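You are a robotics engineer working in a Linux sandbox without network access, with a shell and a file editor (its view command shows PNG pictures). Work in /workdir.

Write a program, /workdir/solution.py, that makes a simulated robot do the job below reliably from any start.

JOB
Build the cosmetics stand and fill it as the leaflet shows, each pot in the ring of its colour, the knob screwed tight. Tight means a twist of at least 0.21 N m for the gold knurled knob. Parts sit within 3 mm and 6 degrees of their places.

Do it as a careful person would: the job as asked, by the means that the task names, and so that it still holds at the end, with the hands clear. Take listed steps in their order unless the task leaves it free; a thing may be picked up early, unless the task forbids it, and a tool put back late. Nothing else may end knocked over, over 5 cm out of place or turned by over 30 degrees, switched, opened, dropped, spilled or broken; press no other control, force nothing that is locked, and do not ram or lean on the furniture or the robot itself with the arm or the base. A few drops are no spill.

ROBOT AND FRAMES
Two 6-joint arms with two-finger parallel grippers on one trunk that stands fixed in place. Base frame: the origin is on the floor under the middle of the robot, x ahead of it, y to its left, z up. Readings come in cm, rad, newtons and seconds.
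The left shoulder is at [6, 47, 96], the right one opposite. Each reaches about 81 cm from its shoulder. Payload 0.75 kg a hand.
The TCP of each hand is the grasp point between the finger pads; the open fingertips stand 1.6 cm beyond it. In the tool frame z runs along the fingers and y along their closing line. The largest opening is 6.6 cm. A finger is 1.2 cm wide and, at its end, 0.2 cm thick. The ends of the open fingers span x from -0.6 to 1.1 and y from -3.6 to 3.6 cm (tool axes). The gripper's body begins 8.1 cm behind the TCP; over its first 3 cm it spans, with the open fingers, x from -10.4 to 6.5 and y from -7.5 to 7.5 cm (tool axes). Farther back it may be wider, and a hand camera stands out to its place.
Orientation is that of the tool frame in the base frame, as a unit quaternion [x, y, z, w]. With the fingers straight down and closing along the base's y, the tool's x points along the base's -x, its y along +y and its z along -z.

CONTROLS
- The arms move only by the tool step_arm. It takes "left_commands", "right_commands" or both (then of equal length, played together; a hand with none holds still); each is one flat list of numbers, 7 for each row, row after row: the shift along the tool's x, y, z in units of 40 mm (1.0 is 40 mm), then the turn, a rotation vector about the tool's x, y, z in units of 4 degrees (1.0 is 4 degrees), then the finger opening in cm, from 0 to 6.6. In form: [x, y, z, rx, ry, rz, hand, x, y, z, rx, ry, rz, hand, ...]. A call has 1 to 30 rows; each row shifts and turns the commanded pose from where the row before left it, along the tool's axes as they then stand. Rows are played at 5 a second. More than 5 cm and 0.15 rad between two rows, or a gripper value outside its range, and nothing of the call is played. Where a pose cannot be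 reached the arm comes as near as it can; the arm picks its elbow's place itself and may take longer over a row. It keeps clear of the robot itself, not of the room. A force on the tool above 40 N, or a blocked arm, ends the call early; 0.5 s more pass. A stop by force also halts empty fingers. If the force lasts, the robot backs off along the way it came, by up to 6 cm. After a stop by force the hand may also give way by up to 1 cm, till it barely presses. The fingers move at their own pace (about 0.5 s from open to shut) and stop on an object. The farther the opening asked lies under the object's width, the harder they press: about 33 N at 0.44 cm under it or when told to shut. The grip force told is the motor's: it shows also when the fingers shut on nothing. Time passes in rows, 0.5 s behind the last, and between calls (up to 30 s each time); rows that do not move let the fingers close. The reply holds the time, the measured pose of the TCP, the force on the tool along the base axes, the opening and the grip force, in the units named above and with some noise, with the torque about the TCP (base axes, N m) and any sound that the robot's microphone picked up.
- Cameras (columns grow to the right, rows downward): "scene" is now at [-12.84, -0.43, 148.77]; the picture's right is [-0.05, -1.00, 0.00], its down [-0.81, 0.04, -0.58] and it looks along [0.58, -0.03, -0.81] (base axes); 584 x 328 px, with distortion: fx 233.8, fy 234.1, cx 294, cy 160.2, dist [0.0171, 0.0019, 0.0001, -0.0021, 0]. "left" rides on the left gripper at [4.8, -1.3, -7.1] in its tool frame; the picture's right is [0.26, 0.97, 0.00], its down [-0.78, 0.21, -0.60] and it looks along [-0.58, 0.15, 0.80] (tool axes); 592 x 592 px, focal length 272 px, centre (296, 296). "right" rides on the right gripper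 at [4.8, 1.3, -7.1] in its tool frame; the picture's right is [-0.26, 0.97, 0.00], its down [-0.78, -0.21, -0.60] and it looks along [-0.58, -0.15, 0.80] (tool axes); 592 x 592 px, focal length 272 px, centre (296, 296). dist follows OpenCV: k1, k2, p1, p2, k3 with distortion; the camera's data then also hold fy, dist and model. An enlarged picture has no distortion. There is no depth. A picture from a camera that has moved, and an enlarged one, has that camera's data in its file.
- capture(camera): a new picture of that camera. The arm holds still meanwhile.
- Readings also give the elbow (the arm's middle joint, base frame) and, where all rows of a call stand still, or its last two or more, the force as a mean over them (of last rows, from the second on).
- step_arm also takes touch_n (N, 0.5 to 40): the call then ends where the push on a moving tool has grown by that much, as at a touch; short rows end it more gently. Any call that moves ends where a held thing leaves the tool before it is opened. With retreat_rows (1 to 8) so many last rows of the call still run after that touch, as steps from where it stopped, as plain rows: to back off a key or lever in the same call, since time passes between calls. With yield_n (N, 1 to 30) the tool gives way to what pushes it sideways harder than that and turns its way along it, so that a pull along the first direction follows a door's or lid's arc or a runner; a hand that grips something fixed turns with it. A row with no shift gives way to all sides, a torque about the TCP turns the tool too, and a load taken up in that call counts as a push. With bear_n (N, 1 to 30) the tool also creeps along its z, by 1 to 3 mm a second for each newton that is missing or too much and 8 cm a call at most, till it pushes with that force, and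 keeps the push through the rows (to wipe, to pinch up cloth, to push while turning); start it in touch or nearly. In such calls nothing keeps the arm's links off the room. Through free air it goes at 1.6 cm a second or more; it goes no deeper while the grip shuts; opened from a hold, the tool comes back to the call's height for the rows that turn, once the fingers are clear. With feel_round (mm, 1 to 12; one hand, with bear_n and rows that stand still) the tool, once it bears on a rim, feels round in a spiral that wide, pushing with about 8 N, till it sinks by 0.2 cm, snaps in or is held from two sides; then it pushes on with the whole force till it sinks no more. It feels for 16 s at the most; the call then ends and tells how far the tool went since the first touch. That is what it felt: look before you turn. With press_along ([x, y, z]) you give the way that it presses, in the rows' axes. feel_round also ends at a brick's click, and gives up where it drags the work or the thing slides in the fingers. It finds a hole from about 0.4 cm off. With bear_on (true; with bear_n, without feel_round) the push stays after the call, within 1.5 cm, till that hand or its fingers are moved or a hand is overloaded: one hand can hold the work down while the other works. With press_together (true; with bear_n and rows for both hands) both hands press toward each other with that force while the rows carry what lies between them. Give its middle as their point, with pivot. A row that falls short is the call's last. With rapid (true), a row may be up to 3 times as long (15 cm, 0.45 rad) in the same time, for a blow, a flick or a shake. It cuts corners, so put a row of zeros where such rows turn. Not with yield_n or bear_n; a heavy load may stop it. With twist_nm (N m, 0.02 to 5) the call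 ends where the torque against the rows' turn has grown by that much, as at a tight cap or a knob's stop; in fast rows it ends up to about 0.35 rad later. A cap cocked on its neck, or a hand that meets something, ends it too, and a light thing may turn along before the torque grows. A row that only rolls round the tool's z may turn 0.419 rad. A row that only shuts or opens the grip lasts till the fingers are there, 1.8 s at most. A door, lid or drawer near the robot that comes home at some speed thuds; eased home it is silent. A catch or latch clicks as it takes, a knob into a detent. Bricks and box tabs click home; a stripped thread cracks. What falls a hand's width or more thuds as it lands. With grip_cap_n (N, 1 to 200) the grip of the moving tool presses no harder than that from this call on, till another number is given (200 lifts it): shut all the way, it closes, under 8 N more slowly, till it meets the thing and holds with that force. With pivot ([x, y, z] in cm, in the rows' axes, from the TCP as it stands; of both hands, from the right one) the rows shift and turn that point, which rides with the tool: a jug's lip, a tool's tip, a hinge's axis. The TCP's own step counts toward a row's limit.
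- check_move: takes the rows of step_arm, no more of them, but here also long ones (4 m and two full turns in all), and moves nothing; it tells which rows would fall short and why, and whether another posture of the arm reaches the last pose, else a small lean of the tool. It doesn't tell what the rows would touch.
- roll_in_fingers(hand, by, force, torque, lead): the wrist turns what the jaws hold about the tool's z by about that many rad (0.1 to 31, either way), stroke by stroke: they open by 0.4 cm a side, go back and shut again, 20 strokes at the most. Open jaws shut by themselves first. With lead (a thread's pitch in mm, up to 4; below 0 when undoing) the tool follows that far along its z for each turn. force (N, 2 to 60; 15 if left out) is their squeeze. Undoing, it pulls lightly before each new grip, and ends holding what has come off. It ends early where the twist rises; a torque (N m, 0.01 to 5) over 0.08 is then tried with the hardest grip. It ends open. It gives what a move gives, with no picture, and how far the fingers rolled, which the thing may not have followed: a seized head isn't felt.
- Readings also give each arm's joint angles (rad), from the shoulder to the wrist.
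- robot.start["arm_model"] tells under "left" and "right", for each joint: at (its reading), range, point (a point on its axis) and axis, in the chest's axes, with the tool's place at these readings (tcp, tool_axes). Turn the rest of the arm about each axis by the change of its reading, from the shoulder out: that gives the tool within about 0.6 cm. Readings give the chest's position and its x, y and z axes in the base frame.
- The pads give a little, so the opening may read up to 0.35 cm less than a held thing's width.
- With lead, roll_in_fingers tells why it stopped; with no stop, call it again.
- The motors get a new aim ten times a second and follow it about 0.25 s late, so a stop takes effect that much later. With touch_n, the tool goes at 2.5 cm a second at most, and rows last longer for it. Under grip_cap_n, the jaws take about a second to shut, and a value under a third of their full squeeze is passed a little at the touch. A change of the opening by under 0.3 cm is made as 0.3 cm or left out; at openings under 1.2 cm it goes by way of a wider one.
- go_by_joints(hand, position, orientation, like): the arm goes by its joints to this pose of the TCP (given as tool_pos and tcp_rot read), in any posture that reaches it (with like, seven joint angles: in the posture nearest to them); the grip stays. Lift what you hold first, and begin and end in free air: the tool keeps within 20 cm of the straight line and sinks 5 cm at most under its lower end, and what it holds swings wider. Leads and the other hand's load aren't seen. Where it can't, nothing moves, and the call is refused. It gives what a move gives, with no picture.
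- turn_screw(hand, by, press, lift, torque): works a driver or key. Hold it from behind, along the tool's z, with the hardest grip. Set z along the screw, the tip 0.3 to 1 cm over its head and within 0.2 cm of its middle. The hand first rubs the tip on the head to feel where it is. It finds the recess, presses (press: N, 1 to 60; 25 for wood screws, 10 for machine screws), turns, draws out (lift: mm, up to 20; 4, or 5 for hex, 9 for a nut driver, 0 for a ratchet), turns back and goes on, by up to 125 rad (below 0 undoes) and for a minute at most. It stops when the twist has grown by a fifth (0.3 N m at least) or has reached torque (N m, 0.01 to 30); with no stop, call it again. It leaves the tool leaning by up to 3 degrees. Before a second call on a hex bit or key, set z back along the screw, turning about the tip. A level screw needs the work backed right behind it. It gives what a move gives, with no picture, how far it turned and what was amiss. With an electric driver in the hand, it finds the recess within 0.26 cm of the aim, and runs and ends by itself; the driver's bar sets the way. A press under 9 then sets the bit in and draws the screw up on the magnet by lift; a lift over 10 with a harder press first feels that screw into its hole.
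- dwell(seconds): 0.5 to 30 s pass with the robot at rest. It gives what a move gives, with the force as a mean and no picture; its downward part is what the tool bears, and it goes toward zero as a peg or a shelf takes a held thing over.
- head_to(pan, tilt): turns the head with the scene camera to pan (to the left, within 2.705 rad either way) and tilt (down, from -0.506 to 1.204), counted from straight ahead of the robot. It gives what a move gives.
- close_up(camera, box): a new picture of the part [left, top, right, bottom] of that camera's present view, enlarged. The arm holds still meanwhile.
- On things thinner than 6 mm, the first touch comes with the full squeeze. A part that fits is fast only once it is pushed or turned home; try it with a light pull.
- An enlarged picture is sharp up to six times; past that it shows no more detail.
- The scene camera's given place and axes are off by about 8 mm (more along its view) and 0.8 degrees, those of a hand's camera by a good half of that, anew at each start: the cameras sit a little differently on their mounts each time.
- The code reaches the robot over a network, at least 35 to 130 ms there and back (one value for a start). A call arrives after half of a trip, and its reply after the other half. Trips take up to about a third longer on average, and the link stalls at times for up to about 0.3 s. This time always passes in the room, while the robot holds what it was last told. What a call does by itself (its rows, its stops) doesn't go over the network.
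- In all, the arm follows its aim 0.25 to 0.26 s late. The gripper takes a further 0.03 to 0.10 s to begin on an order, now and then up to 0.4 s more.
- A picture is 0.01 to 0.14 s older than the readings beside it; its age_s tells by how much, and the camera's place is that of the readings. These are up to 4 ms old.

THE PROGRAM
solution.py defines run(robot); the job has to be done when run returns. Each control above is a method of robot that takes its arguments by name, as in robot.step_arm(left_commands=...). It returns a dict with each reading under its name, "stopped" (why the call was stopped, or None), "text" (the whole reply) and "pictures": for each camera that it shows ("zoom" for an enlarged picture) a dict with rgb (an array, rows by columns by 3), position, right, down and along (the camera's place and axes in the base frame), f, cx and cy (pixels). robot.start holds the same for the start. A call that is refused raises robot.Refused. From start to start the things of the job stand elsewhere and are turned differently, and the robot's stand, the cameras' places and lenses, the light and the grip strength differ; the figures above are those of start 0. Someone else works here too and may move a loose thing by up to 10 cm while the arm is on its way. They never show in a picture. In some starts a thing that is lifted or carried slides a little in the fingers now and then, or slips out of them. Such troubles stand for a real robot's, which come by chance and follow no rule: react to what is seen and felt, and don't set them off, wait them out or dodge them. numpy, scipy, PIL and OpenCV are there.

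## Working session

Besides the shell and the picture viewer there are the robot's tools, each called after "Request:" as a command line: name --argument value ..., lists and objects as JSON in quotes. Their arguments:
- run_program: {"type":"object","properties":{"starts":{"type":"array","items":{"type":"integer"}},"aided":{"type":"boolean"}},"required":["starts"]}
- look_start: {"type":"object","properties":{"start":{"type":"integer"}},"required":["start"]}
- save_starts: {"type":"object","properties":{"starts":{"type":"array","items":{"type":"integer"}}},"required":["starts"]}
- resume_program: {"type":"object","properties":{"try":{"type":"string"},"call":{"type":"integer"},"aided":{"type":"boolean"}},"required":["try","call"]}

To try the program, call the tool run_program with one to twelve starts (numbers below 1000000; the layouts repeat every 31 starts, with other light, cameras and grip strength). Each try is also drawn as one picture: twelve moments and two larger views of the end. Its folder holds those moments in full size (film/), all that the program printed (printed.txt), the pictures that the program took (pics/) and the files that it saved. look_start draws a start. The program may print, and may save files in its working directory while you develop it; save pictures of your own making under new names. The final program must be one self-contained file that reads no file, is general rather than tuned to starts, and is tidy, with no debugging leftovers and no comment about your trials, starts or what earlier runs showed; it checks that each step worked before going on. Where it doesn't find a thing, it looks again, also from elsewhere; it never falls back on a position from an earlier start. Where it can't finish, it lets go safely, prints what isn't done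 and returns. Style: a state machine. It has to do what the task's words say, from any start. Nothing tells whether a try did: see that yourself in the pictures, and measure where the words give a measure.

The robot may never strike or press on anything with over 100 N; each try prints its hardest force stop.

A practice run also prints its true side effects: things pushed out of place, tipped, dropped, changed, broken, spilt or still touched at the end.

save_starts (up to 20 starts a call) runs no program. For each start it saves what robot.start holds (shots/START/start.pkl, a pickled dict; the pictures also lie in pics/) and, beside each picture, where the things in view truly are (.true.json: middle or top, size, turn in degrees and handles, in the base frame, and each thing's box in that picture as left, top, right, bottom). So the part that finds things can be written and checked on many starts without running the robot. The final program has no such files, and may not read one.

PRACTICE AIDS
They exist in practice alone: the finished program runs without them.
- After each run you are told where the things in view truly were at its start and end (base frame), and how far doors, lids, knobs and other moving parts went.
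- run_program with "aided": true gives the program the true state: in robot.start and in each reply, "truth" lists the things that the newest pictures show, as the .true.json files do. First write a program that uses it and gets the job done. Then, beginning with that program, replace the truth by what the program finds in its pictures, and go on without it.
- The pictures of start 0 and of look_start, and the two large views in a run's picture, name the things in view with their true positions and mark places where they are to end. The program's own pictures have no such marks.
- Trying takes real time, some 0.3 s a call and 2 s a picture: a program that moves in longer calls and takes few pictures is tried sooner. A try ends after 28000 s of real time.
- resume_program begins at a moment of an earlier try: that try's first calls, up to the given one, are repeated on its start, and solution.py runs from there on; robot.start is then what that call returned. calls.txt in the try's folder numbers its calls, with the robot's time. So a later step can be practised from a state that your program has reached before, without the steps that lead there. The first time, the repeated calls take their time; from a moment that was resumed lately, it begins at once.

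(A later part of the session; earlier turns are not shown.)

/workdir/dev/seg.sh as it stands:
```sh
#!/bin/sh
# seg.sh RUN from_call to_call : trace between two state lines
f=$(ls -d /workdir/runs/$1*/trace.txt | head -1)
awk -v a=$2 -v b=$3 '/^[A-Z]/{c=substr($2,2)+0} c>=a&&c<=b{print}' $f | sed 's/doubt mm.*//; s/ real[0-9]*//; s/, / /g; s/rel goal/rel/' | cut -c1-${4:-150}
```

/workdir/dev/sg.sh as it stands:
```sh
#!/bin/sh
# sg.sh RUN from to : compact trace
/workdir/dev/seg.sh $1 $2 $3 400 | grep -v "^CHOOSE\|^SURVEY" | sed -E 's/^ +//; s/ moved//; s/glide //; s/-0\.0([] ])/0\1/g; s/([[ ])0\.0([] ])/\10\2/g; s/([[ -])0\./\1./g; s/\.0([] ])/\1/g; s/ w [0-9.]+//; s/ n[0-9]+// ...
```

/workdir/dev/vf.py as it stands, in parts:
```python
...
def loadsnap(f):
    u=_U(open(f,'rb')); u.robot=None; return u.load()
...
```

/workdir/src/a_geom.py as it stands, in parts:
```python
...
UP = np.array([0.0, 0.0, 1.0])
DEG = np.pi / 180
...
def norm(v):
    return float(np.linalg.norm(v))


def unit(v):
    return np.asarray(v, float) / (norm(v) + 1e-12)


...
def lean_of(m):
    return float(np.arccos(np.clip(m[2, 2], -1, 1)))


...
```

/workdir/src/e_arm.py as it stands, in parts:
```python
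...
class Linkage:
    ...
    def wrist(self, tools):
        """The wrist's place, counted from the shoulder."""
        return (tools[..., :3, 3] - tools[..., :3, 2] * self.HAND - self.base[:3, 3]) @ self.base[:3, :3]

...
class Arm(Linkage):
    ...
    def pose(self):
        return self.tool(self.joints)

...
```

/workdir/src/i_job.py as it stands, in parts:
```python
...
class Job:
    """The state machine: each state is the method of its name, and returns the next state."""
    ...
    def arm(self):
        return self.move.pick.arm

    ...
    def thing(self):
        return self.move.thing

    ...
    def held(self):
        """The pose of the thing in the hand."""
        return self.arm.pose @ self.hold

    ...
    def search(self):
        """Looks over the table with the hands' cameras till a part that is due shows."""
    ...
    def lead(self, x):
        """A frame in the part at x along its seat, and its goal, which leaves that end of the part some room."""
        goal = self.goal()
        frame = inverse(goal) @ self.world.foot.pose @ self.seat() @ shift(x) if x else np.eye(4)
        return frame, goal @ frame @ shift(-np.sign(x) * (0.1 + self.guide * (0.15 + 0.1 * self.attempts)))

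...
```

```bash
cd /workdir && dev/sg.sh 038_start35 594 720 150
```

```text
PICK c594 t800 tray l35 cost 4.6 from [56 37.7 75] lean 0
fit154 tray m0.88 [-.04 .05 .05] [.1 0 -.1] 
settle True 3 [0 -.08 .11] [0 .3 -.2]
c600 [.69 -1.25 -2.04] got [.6 -1.09 -2.03] F [-9 0 5] 
c601 [.24 -.47 -.5] got [.28 -.51 -.47] F [-10 0 4] 
c602 [.03 -.12 -.27] got [.06 -.15 -.27] F [-8 0 4] 
grip 0 -> 2.52 32.7 tool [.09 -.02 -.02]
c604 [0  4.6] got [-.4 -.02 3.01] F [0 -1 -9] rel [-41.72 13.46 -4.88] [-1.6 .6 27.7]
c605 [0  1.59] got [.01 -.01 1.51] F [1 0 -9] rel [-41.7 13.47 -3.37] [-1.5 .5 27.7]
CARRY c605 t820 
LINE_UP c606 t824 
fit155 tray m0.77 [.01 .01 0] [-.1 .1 -.1] 
fit156 foot m0.84 [.01 -.14 .01] [0 0 .6] 
settle True 6 [-.04 .04 .15] [.3 -.2 .1]
fit157 tray m0.78 [0 -.01 0] [0 0 0] 
fit158 foot m0.86 [-.03 0 .01] [0 0 .1] 
INSERT c616 t834 
c617 [-.05 -.03 -1.52] got [.03 -.09 -1.23] F [2 -2 3] rel [.07 .1 12.23] [.3 -.5 .1]
c618 [0  -.29] got [0 .01 -.25] F [2 -2 4] rel [.06 .11 11.97] [.5 -.4 0]
fit159 tray m0.78 [0  0] [0  0] 
fit160 foot m0.85 [0 .04 0] [0 0 -.1] 
INSERT c620 t838 
c621 [-.1 .04 -3] got [.04 -.18 -1.48] F [1 2 16] rel [.3 .19 10.51] [.5 -1.9 .7]
c622 [0  1.6] got [-.25 .27 -.69] F [-6 7 -4] rel [-.04 -.1 9.81] [-.1 -.3 .2]
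c623 [0  2.29] got [0 -.01 1.41] F [-5 4 -6] rel [-.06 -.13 11.22] [-.8 .6 .2]
fit161 tray m0.79 [0 0 -.01] [.1 0 0] 
fit162 foot m0.83 [.02 -.01 0] [0  -1] 
c626 [.15 -.17 -1] got [.17 -.23 .15] F [3 -4 4] rel [.15 .1 11.39] [0 -.1 1]
INSERT c626 t846 
c627 [-.07 .11 -3] got [.11 -.11 -.89] F [0 2 18] rel [.34 .25 10.51] [.6 -2 1.8]
c628 [0  1.6] got [-.29 .24 -.84] F [-8 7 -4] rel [.03 -.09 9.66] [-.1 -.1 1.1]
c629 [0  2.44] got [-.03 .06 1.31] F [-2 3 -7] rel [-.07 -.16 10.97] [-1 .8 1.2]
c630 [0  1.13] got [.05 -.01 .76] F [0 0 -9] rel [-.07 -.12 11.73] [-1.2 1.1 1.2]
fit163 tray m0.77 [0 0 .01] [.1 0 0] 
fit164 foot m0.88 [.07 -.09 0] [0 0 0] 
c633 [.22 -.28 -1] got [.14 -.19 .13] F [0 1 -1] rel [.03 .02 11.9] [-.5 .7 1.3]
INSERT c633 t855 
c634 [-.02 .02 -3] got [.12 -.26 -1.36] F [3 0 10] rel [.34 .19 10.55] [.2 -.7 1.2]
c635 [0  1.6] got [-.14 .24 .07] F [-9 9 -5] rel [.07 .01 10.61] [-.4 .3 1.2]
c636 [0  1.53] got [.07 -.05 .97] F [-5 6 -5] rel [.11 .07 11.58] [-.7 .6 1.2]
fit165 tray m0.79 [0 .01 -.01] [.1 0 ] 
fit166 foot m0.86 [.08 -.13 0] [.1 0 .1] 
c639 [-.04 -.08 -1] got [.04 -.21 -.12] F [6 -7 3] rel [.16 .09 11.49] [0 .2 1.1]
INSERT c639 t862 
c640 [-.07 .12 -3] got [.08 -.09 -.99] F [3 0 16] rel [.33 .19 10.51] [.4 -1.7 1.5]
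TROUBLE the tray does not go in
RECOVER c640 t863 
c643 [-.31 .67 5.27] got [-.71 .87 1.44] F [3 -4 -9] rel [-.64 -.63 11.94] [-1.4 1.3 .9]
REPLAN c650 t872 
CARRY c650 t872 
LINE_UP c651 t877 
fit167 tray m0.79 [0 .01 .01] [.2 0 ] 
fit168 foot m0.82 [.12 -.11 0] [0 0 .6] 
settle True 5 [.05 .01 .21] [.1 .2 .1]
fit169 tray m0.79 [0 0 0] [0 0 ] 
fit170 foot m0.85 [-.02 0 -.01] [0 0 0] 
INSERT c660 t886 
c661 [-.03 .02 -1.59] got [.13 -.06 -1.09] F [5 -5 9] rel [.11 .17 12.45] [0 -.5 .4]
c662 [0  -.51] got [.01 -.03 0] F [3 -1 14] rel [.16 .18 12.45] [0 -.9 .5]
feel c663 t895 rel [.29 .27 10.56] [-.1 -.4 .3] F [-1 2 0]  | stopped in row 2 (left hand): it sank and bears again or is held from two sides; the com
fit171 tray m0.79 [0  0] [.1 0 0] 
fit172 foot m0.82 [.15 -.1 .02] [0  -.9] 
INSERT c665 t895 
c666 [-.11 .11 -3] got [.01 -.12 -2.26] F [1 -3 3] rel [.29 .2 8.28] [.6 -.6 .9]
c667 [-.14 .21 -3] got [-.13 .03 -2.8] F [2 -4 5] rel [.28 .08 5.49] [.6 -1.2 1.2]
c668 [-.05 .2 -2.94] got [0 .02 -2.97] F [3 -4 5] rel [.26 .08 2.52] [.6 -1.2 1]
c669 [0  -.97] got [.02 0 -.99] F [1 -3 4] rel [.25 .09 1.52] [.6 -1.1 1]
fit173 tray m0.79 [0 0 -.01] [.2 0 ] 
fit174 foot m0.68 [.17 -.32 -.01] [0 .1 .4] 
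c672 [0  -1.09] got [-.01 -.01 -1.14] F [2 -4 4] rel [-.06 -.07 .4] [.5 -.9 .6]
c673 [0  -.45] got [-.02 -.02 -.33] F [2 -2 5] rel [-.04 -.08 .07] [.6 -1 .6]
RELEASE c673 t907 
grip 3.4000000000000004 -> 3.42 .1 tool [.14 .15 -.16]
c675 [.05 3.99 6.45] got [-.12 4.13 4.87] F [10 -10 -4] 
fit175 foot m0.63 [0 .06 -.01] [.6 .1 0] 
fit176 tray m0.81 [-.04 .1 .03] [-.1 -.1 -.3] 
fit177 tray m0.81 [-.05 .12 .04] [-.7 -.2 -.3] 
PICK c684 t917 lipstick r35 cost .9 from [60 -32.4 75] lean 0
fit178 lipstick m0.86 [.06 .03 -.05] [-.1 .3 0] 
settle True 2 [-.02 .04 .12] [-.2 .2 -.1]
c689 [1.41 -.05 -2.04] got [1.49 -.08 -1.89] F [-8 -4 4] 
c690 [.27 .03 -.64] got [.27 .01 -.6] F [-8 -4 5] 
c691 [.17 .02 -.29] got [.24 .06 -.24] F [-9 -2 4] 
grip 0 -> 1.88 9.8 tool [.27 .08 .11]
c693 [0  4.6] got [-.65 -.02 2.8] F [2 0 -8] rel [15.67 -25.32 -5.25] [-.7 1.5 0]
c694 [0  1.8] got [-.08 .05 1.66] F [2 -1 -8] rel [15.57 -25.24 -3.6] [-.6 1.6 0]
CARRY c694 t935 
LINE_UP c695 t938 
fit179 lipstick m0.82 [0 -.14 .11] [-.1 -1.2 0] 
fit180 foot m0.81 [.03 -.1 .04] [-.5 -.2 0] 
fit181 tray m0.89 [0 0 0] [0 0 ] 
settle True 3 [.03 -.03 -.08] [-.1 .1 0]
fit182 lipstick m0.81 [-.01 0 0] [0 .1 0] 
fit183 foot m0.80 [0 .01 0] [-.1 0 -.1] 
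fit184 tray m0.87 [0 0 0] [0 0 ] 
INSERT c702 t944 
c703 [0  -1.21] got [.07 .05 -1.08] F [2 1 4] rel [.07 -.04 1.08] [-.1 0 0]
fit185 lipstick m0.87 [-.04 -.03 .01] [-.1 .3 0] 
fit186 foot m0.81 [-.02 .01 .01] [0 .1 -.4] 
fit187 tray m0.89 [0 0 0] [0 0 0] 
c706 [0  -.58] got [.02 .03 -.54] F [1 1 4] rel [.01 -.02 .49] [-.1 .3 0]
c707 [0  -.54] got [.08 .05 -.46] F [0 1 5] rel [.12 -.04 .03] [-.1 .2 0]
RELEASE c707 t950 
grip 3.6 -> 3.58 0 tool [-.03 -.1 -.19]
c709 [-2.87 -2.86 6.41] got [-3.11 -2.82 5.07] F [9 11 -4] 
fit188 foot m0.83 [0 -.01 .01] [0  .2] 
fit189 lipstick m0.83 [.05 .02 0] [-.1 -.1 0] 
fit190 lipstick m0.83 [.03 .02 -.01] [-.1 -.1 0] 
PICK c718 t957 lipstick r25 cost .8 from [53 -34 75] lean 0
fit191 lipstick m0.85 [.07 .01 0] [-.1 -.4 0] 
settle True 2 [-.01 -.06 -.01] [0 -.1 -.1]
c723 [1.04 .33 -2.37] got [1.14 .37 -2.38] F [-9 -2 4] 
c724 [.14 .02 -.53] got [.06 .03 -.56] F [-7 -4 4] 
c725 [.21 .02 -.24] got [.25 .07 -.19] F [-8 -2 3] 
grip 0 -> 1.88 9.8 tool [.16 .07 .04]
c727 [0  4.6] got [-.5 -.02 3.28] F [1 0 -8] rel [6.45 -36.95 -5.12] [-.1 .8 0]
c728 [0  1.32] got [-.11 .11 1.25] F [0 0 -7] rel [6.32 -36.82 -3.88] [0 .8 0]
```

```bash
cd /workdir && dev/sg.sh 038_start35 936 1015 130; echo -----; dev/sg.sh 038_start35 322 375 130
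```

```text
CARRY c937 t1251 
LINE_UP c938 t1256 
fit253 dish m0.72 [.05 -.07 .03] [-.1 -.1 0] 
fit254 foot m0.76 [-.02 0 .06] [-.1 -.1 0] 
settle True 4 [.06 -.01 .08] [-.1 .1 .1]
fit255 dish m0.68 [0 0 0] [0 0 0] 
fit256 foot m0.76 [0 0 0] [.1 0 0] 
INSERT c946 t1263 
c947 [0  -1.45] got [.08 -.14 -.92] F [1 -1 10] rel [.2 .06 3.28] [-.2 -.5 0]
c948 [0  -.54] got [.04 -.1 -.06] F [1 -3 14] rel [.33 .05 3.22] [-.3 -.9 0]
feel c949 t1273 rel [.15 .06 .05] [-.2 -.5 0] F [-1 1 1]  | stopped in row 2 (left hand): it sank and bears again or is held from 
fit257 dish m0.68 [-.04 .08 .02] [5.7 2.3 0] 
fit258 foot m0.75 [.07 -.1 -.01] [.1 0 .1] 
c952 [0  5.08] got [-.11 .06 3.43] F [0 -2 -8] rel [-.33 0 3.53] [-.2 7.1 0]
c953 [0  1.65] got [-.02 .04 1.57] F [2 -1 -8] rel [-.38 0 5.1] [-.3 7 0]
LINE_UP c953 t1279 
fit259 dish m0.68 [.01 -.02 0] [-1 -.4 0] 
fit260 foot m0.76 [-.23 .32 .01] [-.1 0 -.1] 
REPLAN c955 t1279 
CARRY c955 t1279 
LINE_UP c956 t1282 
fit261 dish m0.67 [0 0 0] [0 0 0] 
fit262 foot m0.78 [-.01 -.05 -.02] [-.1 0 .1] 
settle True 4 [-.04 .04 -.13] [0 .1 0]
fit263 dish m0.68 [0 0 0] [0  0] 
fit264 foot m0.78 [0 .04 0] [.1 0 0] 
INSERT c964 t1290 
c965 [0  -1.22] got [.12 -.13 -.75] F [1 -2 11] rel [.14 .08 3.21] [0 -.3 0]
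c966 [0  -.47] got [-.02 .01 -.01] F [2 -2 13] rel [.14 .07 3.21] [-.1 -.8 0]
feel c967 t1297 rel [.22 .05 1.34] [.4 -1.9 0] F [-1 1 -1]  | stopped in row 2 (left hand): it sank and bears again or is held fro
fit265 dish m0.67 [-.01 .01 0] [.3 .2 0] 
fit266 foot m0.73 [.09 -.13 .01] [.1 0 .1] 
c970 [0  -.9] got [.04 -.12 -.02] F [1 -3 10] rel [.19 .04 1.34] [0 -2.4 0]
c971 [0  3.85] got [-.12 .15 1.26] F [1 -3 -9] rel [-.1 .06 2.57] [.1 -.1 0]
c972 [0  2.59] got [.08 -.05 2.65] F [1 -1 -7] rel [-.03 .1 5.22] [.3 .1 0]
LINE_UP c972 t1303 
fit267 dish m0.67 [.01 0 0] [.1 0 ] 
fit268 foot m0.79 [.03 -.06 .02] [-.1 0 0] 
settle False 6 [.08 .1 .15] [.2 0 .3]
fit269 dish m0.67 [0 0 ] [0  0] 
fit270 foot m0.80 [-.01 -.01 -.01] [0 0 0] 
settle True 6 [-.05 .04 -.04] [.2 .1 0]
fit271 dish m0.67 [0 0 0] [0 0 0] 
fit272 foot m0.78 [-.02 0 0] [0 0 0] 
INSERT c990 t1324 
c991 [0  -1.3] got [.11 -.1 -.8] F [1 -3 9] rel [.12 .11 3.24] [.1 -.2 0]
c992 [0  -.5] got [.01 -.03 -.01] F [1 -2 13] rel [.17 .09 3.23] [.1 -.6 0]
feel c993 t1332 rel [.29 .08 1.31] [.2 -.6 0] F [-1 1 0]  | stopped in row 2 (left hand): it sank and bears again or is held from 
fit273 dish m0.64 [-.01 .01 .02] [.7 .3 0] 
fit274 dish m0.37 [-.44 .39 -.7] [8.4 7 .1] 
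fit275 dish m0.63 [-.15 .18 -1.06] [.6 0 ] 
fit276 dish m0.33 [.34 -.19 -.09] [-.7 6.9 1.4] 
fit277 dish m0.48 [-.54 .49 -.62] [10.4 9.6 0] 
fit278 dish m0.66 [-.45 .51 -.44] [.8 .6 0] 
fit279 dish m0.66 [-.28 .31 -.41] [-9.9 -8.9 -.1] 
fit280 dish m0.27 [-.33 .31 -.25] [9.1 9.5 -.2] 
fit281 dish m0.65 [-.75 .83 .22] [.7 .5 0] 
fit282 dish m0.66 [-.57 .64 .25] [-9.9 -8.9 -.1] 
fit283 dish m0.22 [-.26 .04 -.06] [6.3 7.4 -.3] 
fit284 dish m0.28 [-.63 .13 .32] [-2 -.6 0] 
fit285 dish m0.37 [-.63 .79 .14] [-6.8 -5.2 .1] 
fit286 dish m0.36 [.06 .04 -.17] [9.8 5.4 .7] 
fit287 dish m0.63 [.29 -.31 -.62] [.6 .1 0] 
fit288 dish m0.31 [.22 .01 -.19] [-6.6 -8.7 -.6] 
fit289 dish m0.45 [-.09 -.05 -.18] [10.5 9.3 .1] 
fit290 dish m0.66 [-.01 .01 0] [.8 .6 0] 
fit291 dish m0.66 [.16 -.18 .03] [-9.9 -8.9 -.1] 
fit292 dish m0.24 [-.32 .1 -.2] [2.9 5.5 -.6] 
fit293 dish m0.66 [-.31 .35 .66] [.8 .6 0] 
fit294 dish m0.39 [.05 0 -.1] [-6.2 -4.4 .2] 
fit295 dish m0.25 [-.05 .22 .04] [4.2 1.3 .5] 
fit296 dish m0.38 [-.51 .32 .69] [1.2 4.8 0] 
fit297 dish m0.36 [-.16 .31 .25] [-4.5 -2.9 .2] 
fit298 dish m0.29 [.03 -.26 -.23] [9.5 8.6 0] 
fit299 dish m0.66 [.72 -.81 -.22] [.8 .6 0] 
fit300 dish m0.28 [.65 -.29 -.13] [-4.3 -4.4 -.1] 
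fit301 dish m0.32 [-.07 -.07 .27] [8.9 7.6 .2] 
fit302 dish m0.66 [.43 -.48 .45] [.8 .6 0] 
fit303 dish m0.38 [.79 -.61 .01] [-5.7 -7 -.4] 
fit304 dish m0.26 [.05 -.19 .36] [3.8 6.3 -.5] 
fit305 dish m0.66 [.13 -.15 1.11] [.8 .6 0] 
fit306 dish m0.36 [.55 -.47 .1] [-4.4 -3.2 .1] 
fit307 dish m0.23 [-.02 .07 .3] [1.2 -2.1 .6] 
fit308 dish m0.36 [.12 .03 .68] [6.3 6.4 0] 
fit309 dish m0.26 [.43 -.14 .1] [-.6 .2 .1] 
fit310 foot m0.74 [.14 -.15 0] [.1 .1 .1] 
c996 [0  -.89] got [.04 -.09 0] F [2 -5 10] rel [.15 .07 1.34] [.1 -.5 0]
c997 [0  3.85] got [-.11 .1 1.46] F [0 -2 -8] rel [-.08 .07 2.78] [.3 1.5 0]
c998 [0  2.39] got [.05 -.01 2.14] F [2 -2 -7] rel [-.06 .11 4.91] [.4 1.8 0]
LINE_UP c998 t1348 
fit311 dish m0.68 [0 0 -.02] [.1 .3 0] 
fit312 foot m0.79 [.08 -.06 0] [-.1 0 .1] 
settle False 6 [.03 -.23 .19] [0 -.5 -.2]
fit313 dish m0.69 [0 0 ] [0  0] 
fit314 foot m0.77 [-.03 -.03 .02] [0 0 0] 
settle True 2 [-.03 .02 -.21] [.1 -.2 .2]
fit315 dish m0.68 [0 0 0] [0  0] 
fit316 foot m0.79 [.01 .01 -.02] [0 0 ] 
INSERT c1012 t1363 
c1013 [0  -1.19] got [0 -.03 -.97] F [2 -3 5] rel [0 .03 2.96] [0 -.5 0]
c1014 [0  -.22] got [-.02 .03 -.2] F [1 -2 5] rel [-.03 .04 2.76] [0 -.5 0]
fit317 dish m0.67 [0 0 0] [0 .1 0] 
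fit318 foot m0.77 [-.02 -.01 .02] [0 0 0] 
c1017 [-.04 -.05 -2.3] got [.11 -.15 -1.51] F [0 0 14] rel [.2 .07 1.25] [0 -1.4 0]
c1018 [0  -.8] got [-.03 .05 -1.28] F [1 -3 7] rel [.13 .08 -.03] [0 -.8 0]
-----
INSERT c336 t461 
c337 [.02 .03 -1.52] got [.11 .22 -1.02] F [-1 -1 6] rel [.18 -.15 .45] [-.3 -.3 0]
c338 [0  -.5] got [-.05 -.02 -.37] F [-6 -7 8] rel [.17 -.08 .09] [-.1 -.2 0]
fit062 blue pot m0.80 [.02 -.14 .17] [5.9 .3 0] 
fit063 foot m0.74 [.03 .05 -.04] [0 -.1 .3] 
c341 [0  2.16] got [-.21 -.17 0] F [11 9 -7] rel [-.03 .26 .23] [0 -5.4 0]
c342 [0  2.17] got [-.42 -.08 1.72] F [4 3 -8] rel [-.05 .74 1.95] [.8 -5 0]
LINE_UP c342 t470 
fit064 blue pot m0.80 [.01 .01 .01] [-.7 -.3 0] 
fit065 foot m0.78 [-.23 -.23 .04] [-.1 .1 -1.5] 
REPLAN c344 t470 
CARRY c344 t470 
LINE_UP c345 t473 
fit066 blue pot m0.71 [0 0 0] [0 0 0] 
fit067 foot m0.78 [-.01 0 -.04] [0 0 -.1] 
settle True 2 [-.01 .05 .01] [-.1 0 .2]
fit068 blue pot m0.83 [0 0 0] [0 0 0] 
fit069 foot m0.75 [.01 .01 .02] [0 0 ] 
settle True 2 [.03 .02 -.05] [-.2 0 -.1]
fit070 blue pot m0.85 [0 0 0] [0 .1 0] 
fit071 foot m0.76 [0 .03 -.01] [0 0 .1] 
INSERT c355 t482 
c356 [0  -1.24] got [.02 .1 -1.09] F [-6 -7 6] rel [.04 .01 .09] [0  0]
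fit072 blue pot m0.83 [0 -.01 .01] [0 .2 0] 
fit073 foot m0.72 [-.02 -.02 -.02] [0 -.1 0] 
RELEASE c358 t485 
grip 4.8 -> 4.84 .1 tool [-.02 .01 -.31]
c360 [.85 -2.85 7.04] got [.35 -2.44 5.72] F [15 12 -5] 
fit074 foot m0.79 [.01 -.02 .01] [.1 0 -.1] 
fit075 blue pot m0.78 [-.04 -.1 .05] [.1 0 0] 
fit076 blue pot m0.78 [-.04 -.06 .03] [0 0 0] 
PICK c369 t495 divider r40 cost 1.9 from [56.2 -11.4 75] lean 0
fit077 divider m0.74 [.09 .01 -.05] [0 .3 .2] 
settle True 2 [.08 -.09 -.05] [.2 .2 0]
c374 [1.77 .08 -1.97] got [1.89 .18 -1.86] F [-9 -9 4] 
c375 [.26 -.1 -.58] got [.22 -.16 -.64] F [-8 -9 4] 
c376 [.23 .06 -.16] got [.22 .13 -.12] F [-8 -8 5] 
grip 0 -> .28 33.2 tool [.21 .02 .05]
c378 [0  4.6] got [-.41 .02 2.5] F [2 1 -8] rel [9.94 10.17 1.45] [-1.5 .8 63.4]
c379 [0  2.1] got [-.01 .04 2.17] F [1 1 -7] rel [9.89 10.18 3.63] [-1.4 .9 63.5]
```

```bash
cd /workdir && cat dev/q4.py | head -30; cat dev/q5.py | head -20; ls dev
```

```text
import vf
from core import *
import glob,sys
for r in sys.argv[1:]:
    f=sorted(glob.glob(vf.rundir(r)+'/snap/*'))[-1]; d=vf.loadsnap(f); W=d['world']
    print(r,' '.join('%s%s'%(t.kind.name[:3],(t.seat[:2,3]*10).round(1).tolist()+([round(wrap(yaw_of(t.seat),np.pi/2)/DEG,1)] if t.kind.folds else [])) for t in W.parts if t.seat is not None and norm(t.seat[:2,3])<1))
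    print('    ',' '.join('%s r%.2f a%.1f'%(t.kind.name[:3],norm(t.seat[:2,3]),wrap(bearing(t.seat[:2,3])-np.pi/4*(t.kind.name!='divider'),np.pi/2)/DEG) for t in W.parts if t.seat is not None and norm(t.seat[:2,3])>1))
import vf
from core import *
import glob,sys
d=vf.loadsnap(glob.glob(vf.rundir(sys.argv[1])+'/snap/'+sys.argv[2]+'*')[0]); W=d['world']; m=d['move']; a=m.pick.arm
for name,v in (('pick',m.pick),('put',m.put)):
  for dz in (0,0.8):
    q=a.posture(shift(z=dz)@v.tool); balls=a.bulk(q,v.opening); best=[]
    for k,(sh,pl) in enumerate(W.solids([m.thing])):
        dd=sh.distance(apply(inverse(pl),balls[:,:3]))-balls[:,3]; i=dd.argmin()
        nm=[x.name for x in vf._KINDS if x.shape is sh]
        best.append((round(dd[i],2),nm[:1],apply(inverse(a.tool(q)),balls[i,:3]).round(1).tolist(),apply(inverse(pl),balls[i,:3]).round(1).tolist()))
    print(name,dz,q.round(2),round(norm(a.wrist(v.tool)),1),sorted(best,key=lambda b:b[0])[:3])
print(W.foot.pose[:3,3].round(1))
__pycache__
cal1.pk
cal1.py
cal2.py
cal3.py
core.py
d1.py
d1b.py
d2.py
d3.py
d4.py
d5.py
d6.py
dims.py
e1.py
e2.py
e3.py
e4.py
e5.py
ed.py
hooks.py
jid.py
jq.py
jq2.py
l2.py
layouts.py
lib0.py
measure.py
mosaic.py
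opt.py
p1.py
p2.py
p3.py
p4.py
p5.py
p6.py
p7.py
p8.py
p9.py
q1.py
q2.py
q3.py
q4.py
q5.py
rect.py
run_cal.py
seg.sh
sg.sh
sim.py
simfrom.py
stat.py
surv0.py
t1.py
t2.py
t3.py
t4.py
t5.py
t6.py
tfind.py
tr.sh
vf.py
x1.py
```

```bash
cd /workdir/dev && cat vf.py | head -40; cat core.py; cat > q6.py <<'E'
import vf
from core import *
import glob,sys,re,os
rows=[]
for rd in sorted(glob.glob('/workdir/runs/03[3-8]*')):
    if not os.path.exists(rd+'/trace.txt'): continue
    L=open(rd+'/trace.txt').read().split('\n')
    for f in sorted(glob.glob(rd+'/snap/*_INSERT.pk')):
        try: d=vf.loadsnap(f)
        except Exception as e: continue
        if d.get('guide',0)!=0: continue
        j=Job.__new__(Job); vars(j).update(d); vars(j).setdefault('attempts',0)
        k=j.thing.kind; x=k.mouths[0][0]
        fr,g=j.lead(x); e=(j.held@fr-g)[:3,3]; z=j.arm.pose[:3,2]; u=unit(z*(1,1,0)); v=np.cross(UP,u)
        rad=unit((j.arm.pose-j.arm.base)[:3,3]*(1,1,0))
        n=int(os.path.basename(f)[:4]); i=[i for i,l in enumerate(L) if l.startswith('INSERT c%d '%n)]
        if not i: continue
        l=L[i[0]+1]; m=re.search(r'glide c\d+ \[(.*?)\] got \[(.*?)\] F \[(.*?)\]',l)
        if not m: continue
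        c,got,F=[np.array(eval(s)) for s in m.groups()]
        seg=[]
        for l in L[i[0]+1:]:
            if re.match('[A-Z]',l): nxt=l.split()[0]; break
            seg.append(l)
        feel=any('feel' in l for l in seg)
        rows.append((k.name.split()[-1],e@u,e@v,got@u,got@v,got[2]-c[2],F[2],feel,nxt,180-lean_of(j.arm.pose)/DEG,norm(j.arm.wrist(j.arm.pose)),u@rad,rd[-11:],n))
import pickle; pickle.dump(rows,open('/tmp/q6.pk','wb'))
for r in sorted(rows,key=lambda r:(r[0],r[1])):
    if r[7] or r[8]=='LINE_UP' or r[6]>7: print('%-8s u %+.2f v %+.2f  drift u %+.2f v %+.2f lag %.2f F %.0f feel %d %-8s tilt %.0f span %.0f ur %.1f %s %d'%r)
ok=[r for r in rows if not(r[7] or r[8]=='LINE_UP' or r[6]>7)]
for k in sorted(set(r[0] for r in ok)):
    a=np.array([r[1:6] for r in ok if r[0]==k]); print(k,len(a),'mean',a.mean(0).round(2),'sd',a.std(0).round(2),'u range',a[:,0].min().round(2),a[:,0].max().round(2))
E
python3 q6.py
```

```text
"""vf.py RUN fit numbers... -> v/a.png overlays ('raw' flag: no overlay)"""
import sys,os,glob; sys.path.insert(0,'/workdir/dev')
import core; from core import *
exec(open('/workdir/dev/hooks.py').read().split('_log=open')[0])
def rundir(r): return glob.glob('/workdir/runs/%s*'%r)[0]
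def loadfit(r,n):
    d=_U(open(rundir(r)+'/fits/%03d.pk'%n,'rb')).load(); vs=[]
    for png,f,c,P,tool in d['views']:
        v=view_of(cv2.imdecode(png,1),f,c,P); v.tool=tool; vs.append(v)
    d['views']=vs; d['screen']=(Shape(Linkage(1 if d['side']=='left' else -1,(0,0,96)).fingers(d['width'])),vs[0].tool); return d
def loadsnap(f):
    u=_U(open(f,'rb')); u.robot=None; return u.load()
import json
def loadpic(f):
    j=json.load(open(f[:-4]+'.json')); j['rgb']=cv2.imread(f)[...,::-1].copy(); return j
def overviews(r):
    fs=sorted(glob.glob(rundir(r)+'/pics/*_zoom.png'),key=lambda f:int(os.path.basename(f).split('_')[0])); out=[]; cur=[]
    for f in fs:
        j=json.load(open(f[:-4]+'.json'))
        if j['position'][2]>140:
            cur.append(f)
            if len(cur)==6: out.append(cur); cur=[]
    return out
def overview(fs,corr):
    v=View(stitched([loadpic(f) for f in fs])); v.pose=corr@v.pose; return v
if __name__=='__main__':
    ims=[]; args=sys.argv[2:]; raw='raw' in args; last='z' in args; g=[float(a[1:]) for a in args if a[0]=='g']
    for n in map(int,[a for a in args if a.isdigit()]):
        d=loadfit(sys.argv[1],n)
        for v in d['views'][-1:] if last else d['views']:
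            im=(255*(v.rgb/255.)**(g[0] if g else .6)).astype(np.uint8)
            if not raw: im=overlay(v,[(s,d['pose']@m) for s,m in d['bodies']],d['others']+[d['screen']],7,im=im)
            ims.append(label(im,'%d %s %.2f'%(n,d['name'],d['match'] or 0)))
    sheet(ims,'/workdir/v/a.png',3 if len(ims)>4 or len(ims)==3 else 2,w=520 if len(ims)>4 else None)
import glob as _g
for _f in sorted(_g.glob('/workdir/src/*.py')):
    exec(compile(open(_f).read(),_f,'exec'),globals())
import pickle
def load(f): return pickle.load(open(f,'rb'))
def overlay(view,bodies,others=(),spacing=4,col=(255,0,255),im=None,scale=1):
    if im is None:
        im=(255*(view.rgb/255.)**0.8).astype(np.uint8)
        if scale!=1: im=cv2.resize(im,None,fx=scale,fy=scale,interpolation=cv2.INTER_CUBIC)
    p,t=visible_edges(view,bodies,others,spacing)
    if len(p):
        for u in view.project(p)[0]:
            u=(u+0.5)*scale-0.5
            cv2.circle(im,(int(u[0]*16),int(u[1]*16)),12,col,-1,cv2.LINE_AA,4)
    return im
def sheet(ims,f,cols=3,w=None):
    if w: ims=[cv2.resize(i,(w,int(i.shape[0]*w/i.shape[1])),interpolation=cv2.INTER_AREA) for i in ims]
    H=max(i.shape[0] for i in ims); W=max(i.shape[1] for i in ims)
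    M=np.zeros(((len(ims)+cols-1)//cols*H,min(cols,len(ims))*W,3),np.uint8)
    for k,i in enumerate(ims): M[k//cols*H:k//cols*H+i.shape[0],k%cols*W:k%cols*W+i.shape[1]]=i
    cv2.imwrite(f,M[...,::-1])
def label(im,t):
    cv2.putText(im,t,(4,16),0,0.55,(0,0,0),3); cv2.putText(im,t,(4,16),0,0.55,(255,255,0),1); return im
def view_of(rgb,f,centre,P):
    return View(dict(rgb=rgb,f=f,cx=centre[0]+.5,cy=centre[1]+.5,right=P[:3,0],down=P[:3,1],along=P[:3,2],position=P[:3,3]))
np.set_printoptions(suppress=True,linewidth=170)Traceback (most recent call last):
  File "/workdir/dev/q6.py", line 14, in <module>
    fr,g=j.lead(x); e=(j.held@fr-g)[:3,3]; z=j.arm.pose[:3,2]; u=unit(z*(1,1,0)); v=np.cross(UP,u)
         ~~~~~~^^^
  File "/workdir/src/i_job.py", line 428, in lead
    return frame, goal @ frame @ shift(-np.sign(x) * (0.1 + self.guide * (0.15 + 0.1 * self.attempts)))
                                                            ^^^^^^^^^^
AttributeError: 'Job' object has no attribute 'guide'. Did you mean: 'aside'?
```

```bash
cd /workdir/dev && sed -i "s/vars(j).setdefault('attempts',0)/vars(j).setdefault('attempts',0); j.guide=0/" q6.py && python3 q6.py
```

```text
column   u +0.00 v +0.05  drift u -0.05 v +0.16 lag 0.60 F 7 feel 1 INSERT   tilt 56 span 56 ur 0.2 038_start33 126
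dish     u -0.04 v +0.07  drift u +0.18 v +0.00 lag 0.47 F 11 feel 1 LINE_UP  tilt 33 span 51 ur 1.0 038_start35 964
dish     u -0.03 v +0.09  drift u +0.15 v +0.01 lag 0.50 F 9 feel 1 LINE_UP  tilt 33 span 51 ur 1.0 038_start35 990
dish     u +0.03 v +0.05  drift u +0.16 v +0.01 lag 0.53 F 10 feel 1 LINE_UP  tilt 28 span 53 ur 1.0 038_start35 946
knob     u -0.04 v -0.10  drift u +0.01 v +0.17 lag -0.07 F 10 feel 0 SCREW    tilt 0 span 54 ur -1.0 038_start33 1029
knob     u -0.03 v +0.01  drift u -0.02 v +0.01 lag 0.07 F 5 feel 0 LINE_UP  tilt 1 span 54 ur -0.8 038_start46 990
pot      u -0.03 v +0.04  drift u +0.18 v -0.16 lag 0.50 F 6 feel 0 LINE_UP  tilt 30 span 54 ur 0.6 038_start35 336
pot      u +0.00 v -0.03  drift u +0.03 v -0.10 lag 0.48 F 8 feel 0 LINE_UP  tilt 48 span 52 ur 0.2 038_start46 366
pot      u +0.04 v +0.06  drift u +0.07 v -0.13 lag 0.56 F 6 feel 1 LINE_UP  tilt 50 span 55 ur 0.7 038_start41 346
pot      u +0.04 v -0.08  drift u +0.01 v -0.10 lag 0.28 F 8 feel 0 LINE_UP  tilt 52 span 51 ur 0.3 038_start46 348
pot      u +0.06 v -0.04  drift u +0.10 v -0.07 lag 0.58 F 6 feel 0 LINE_UP  tilt 45 span 53 ur 0.8 038_start41 380
pot      u +0.07 v +0.02  drift u -0.04 v +0.02 lag 0.51 F 5 feel 0 LINE_UP  tilt 28 span 57 ur 0.8 038_start41 528
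tray     u +0.03 v +0.04  drift u +0.06 v +0.13 lag 0.50 F 9 feel 1 INSERT   tilt 35 span 53 ur 0.8 038_start35 660
washer   u -0.02 v +0.02  drift u +0.17 v -0.02 lag 0.61 F 13 feel 1 RELEASE  tilt 20 span 56 ur 1.0 038_start35 1049
washer   u -0.01 v +0.05  drift u +0.16 v -0.05 lag 0.57 F 11 feel 1 RELEASE  tilt 20 span 52 ur 1.0 038_start33 955
washer   u +0.02 v +0.08  drift u +0.02 v -0.05 lag 0.54 F 14 feel 1 RELEASE  tilt 20 span 53 ur 1.0 038_start46 931
column 5 mean [ 0.01  0.02 -0.07 -0.05  0.13] sd [0.04 0.05 0.06 0.08 0.09] u range -0.04 0.06
dish 5 mean [-0.01 -0.01  0.05  0.01  0.09] sd [0.04 0.04 0.04 0.04 0.17] u range -0.05 0.07
divider 26 mean [0.   0.   0.03 0.02 0.15] sd [0.07 0.05 0.08 0.11 0.12] u range -0.1 0.19
knob 4 mean [ 0.05  0.01 -0.06 -0.02  0.04] sd [0.04 0.04 0.08 0.13 0.08] u range -0.01 0.09
lipstick 20 mean [-0.01  0.01  0.05  0.02  0.17] sd [0.04 0.04 0.08 0.05 0.12] u range -0.09 0.06
pot 24 mean [-0.01 -0.    0.05  0.02  0.17] sd [0.04 0.06 0.05 0.06 0.12] u range -0.09 0.06
spacer 5 mean [-0.01  0.03  0.05  0.01  0.07] sd [0.02 0.04 0.13 0.07 0.1 ] u range -0.03 0.01
tray 5 mean [ 0.02  0.04 -0.01 -0.01  0.12] sd [0.04 0.03 0.09 0.08 0.12] u range -0.05 0.08
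washer 2 mean [ 0.05 -0.03 -0.01  0.05 -0.02] sd [0.02 0.02 0.03 0.04 0.06] u range 0.03 0.07
```

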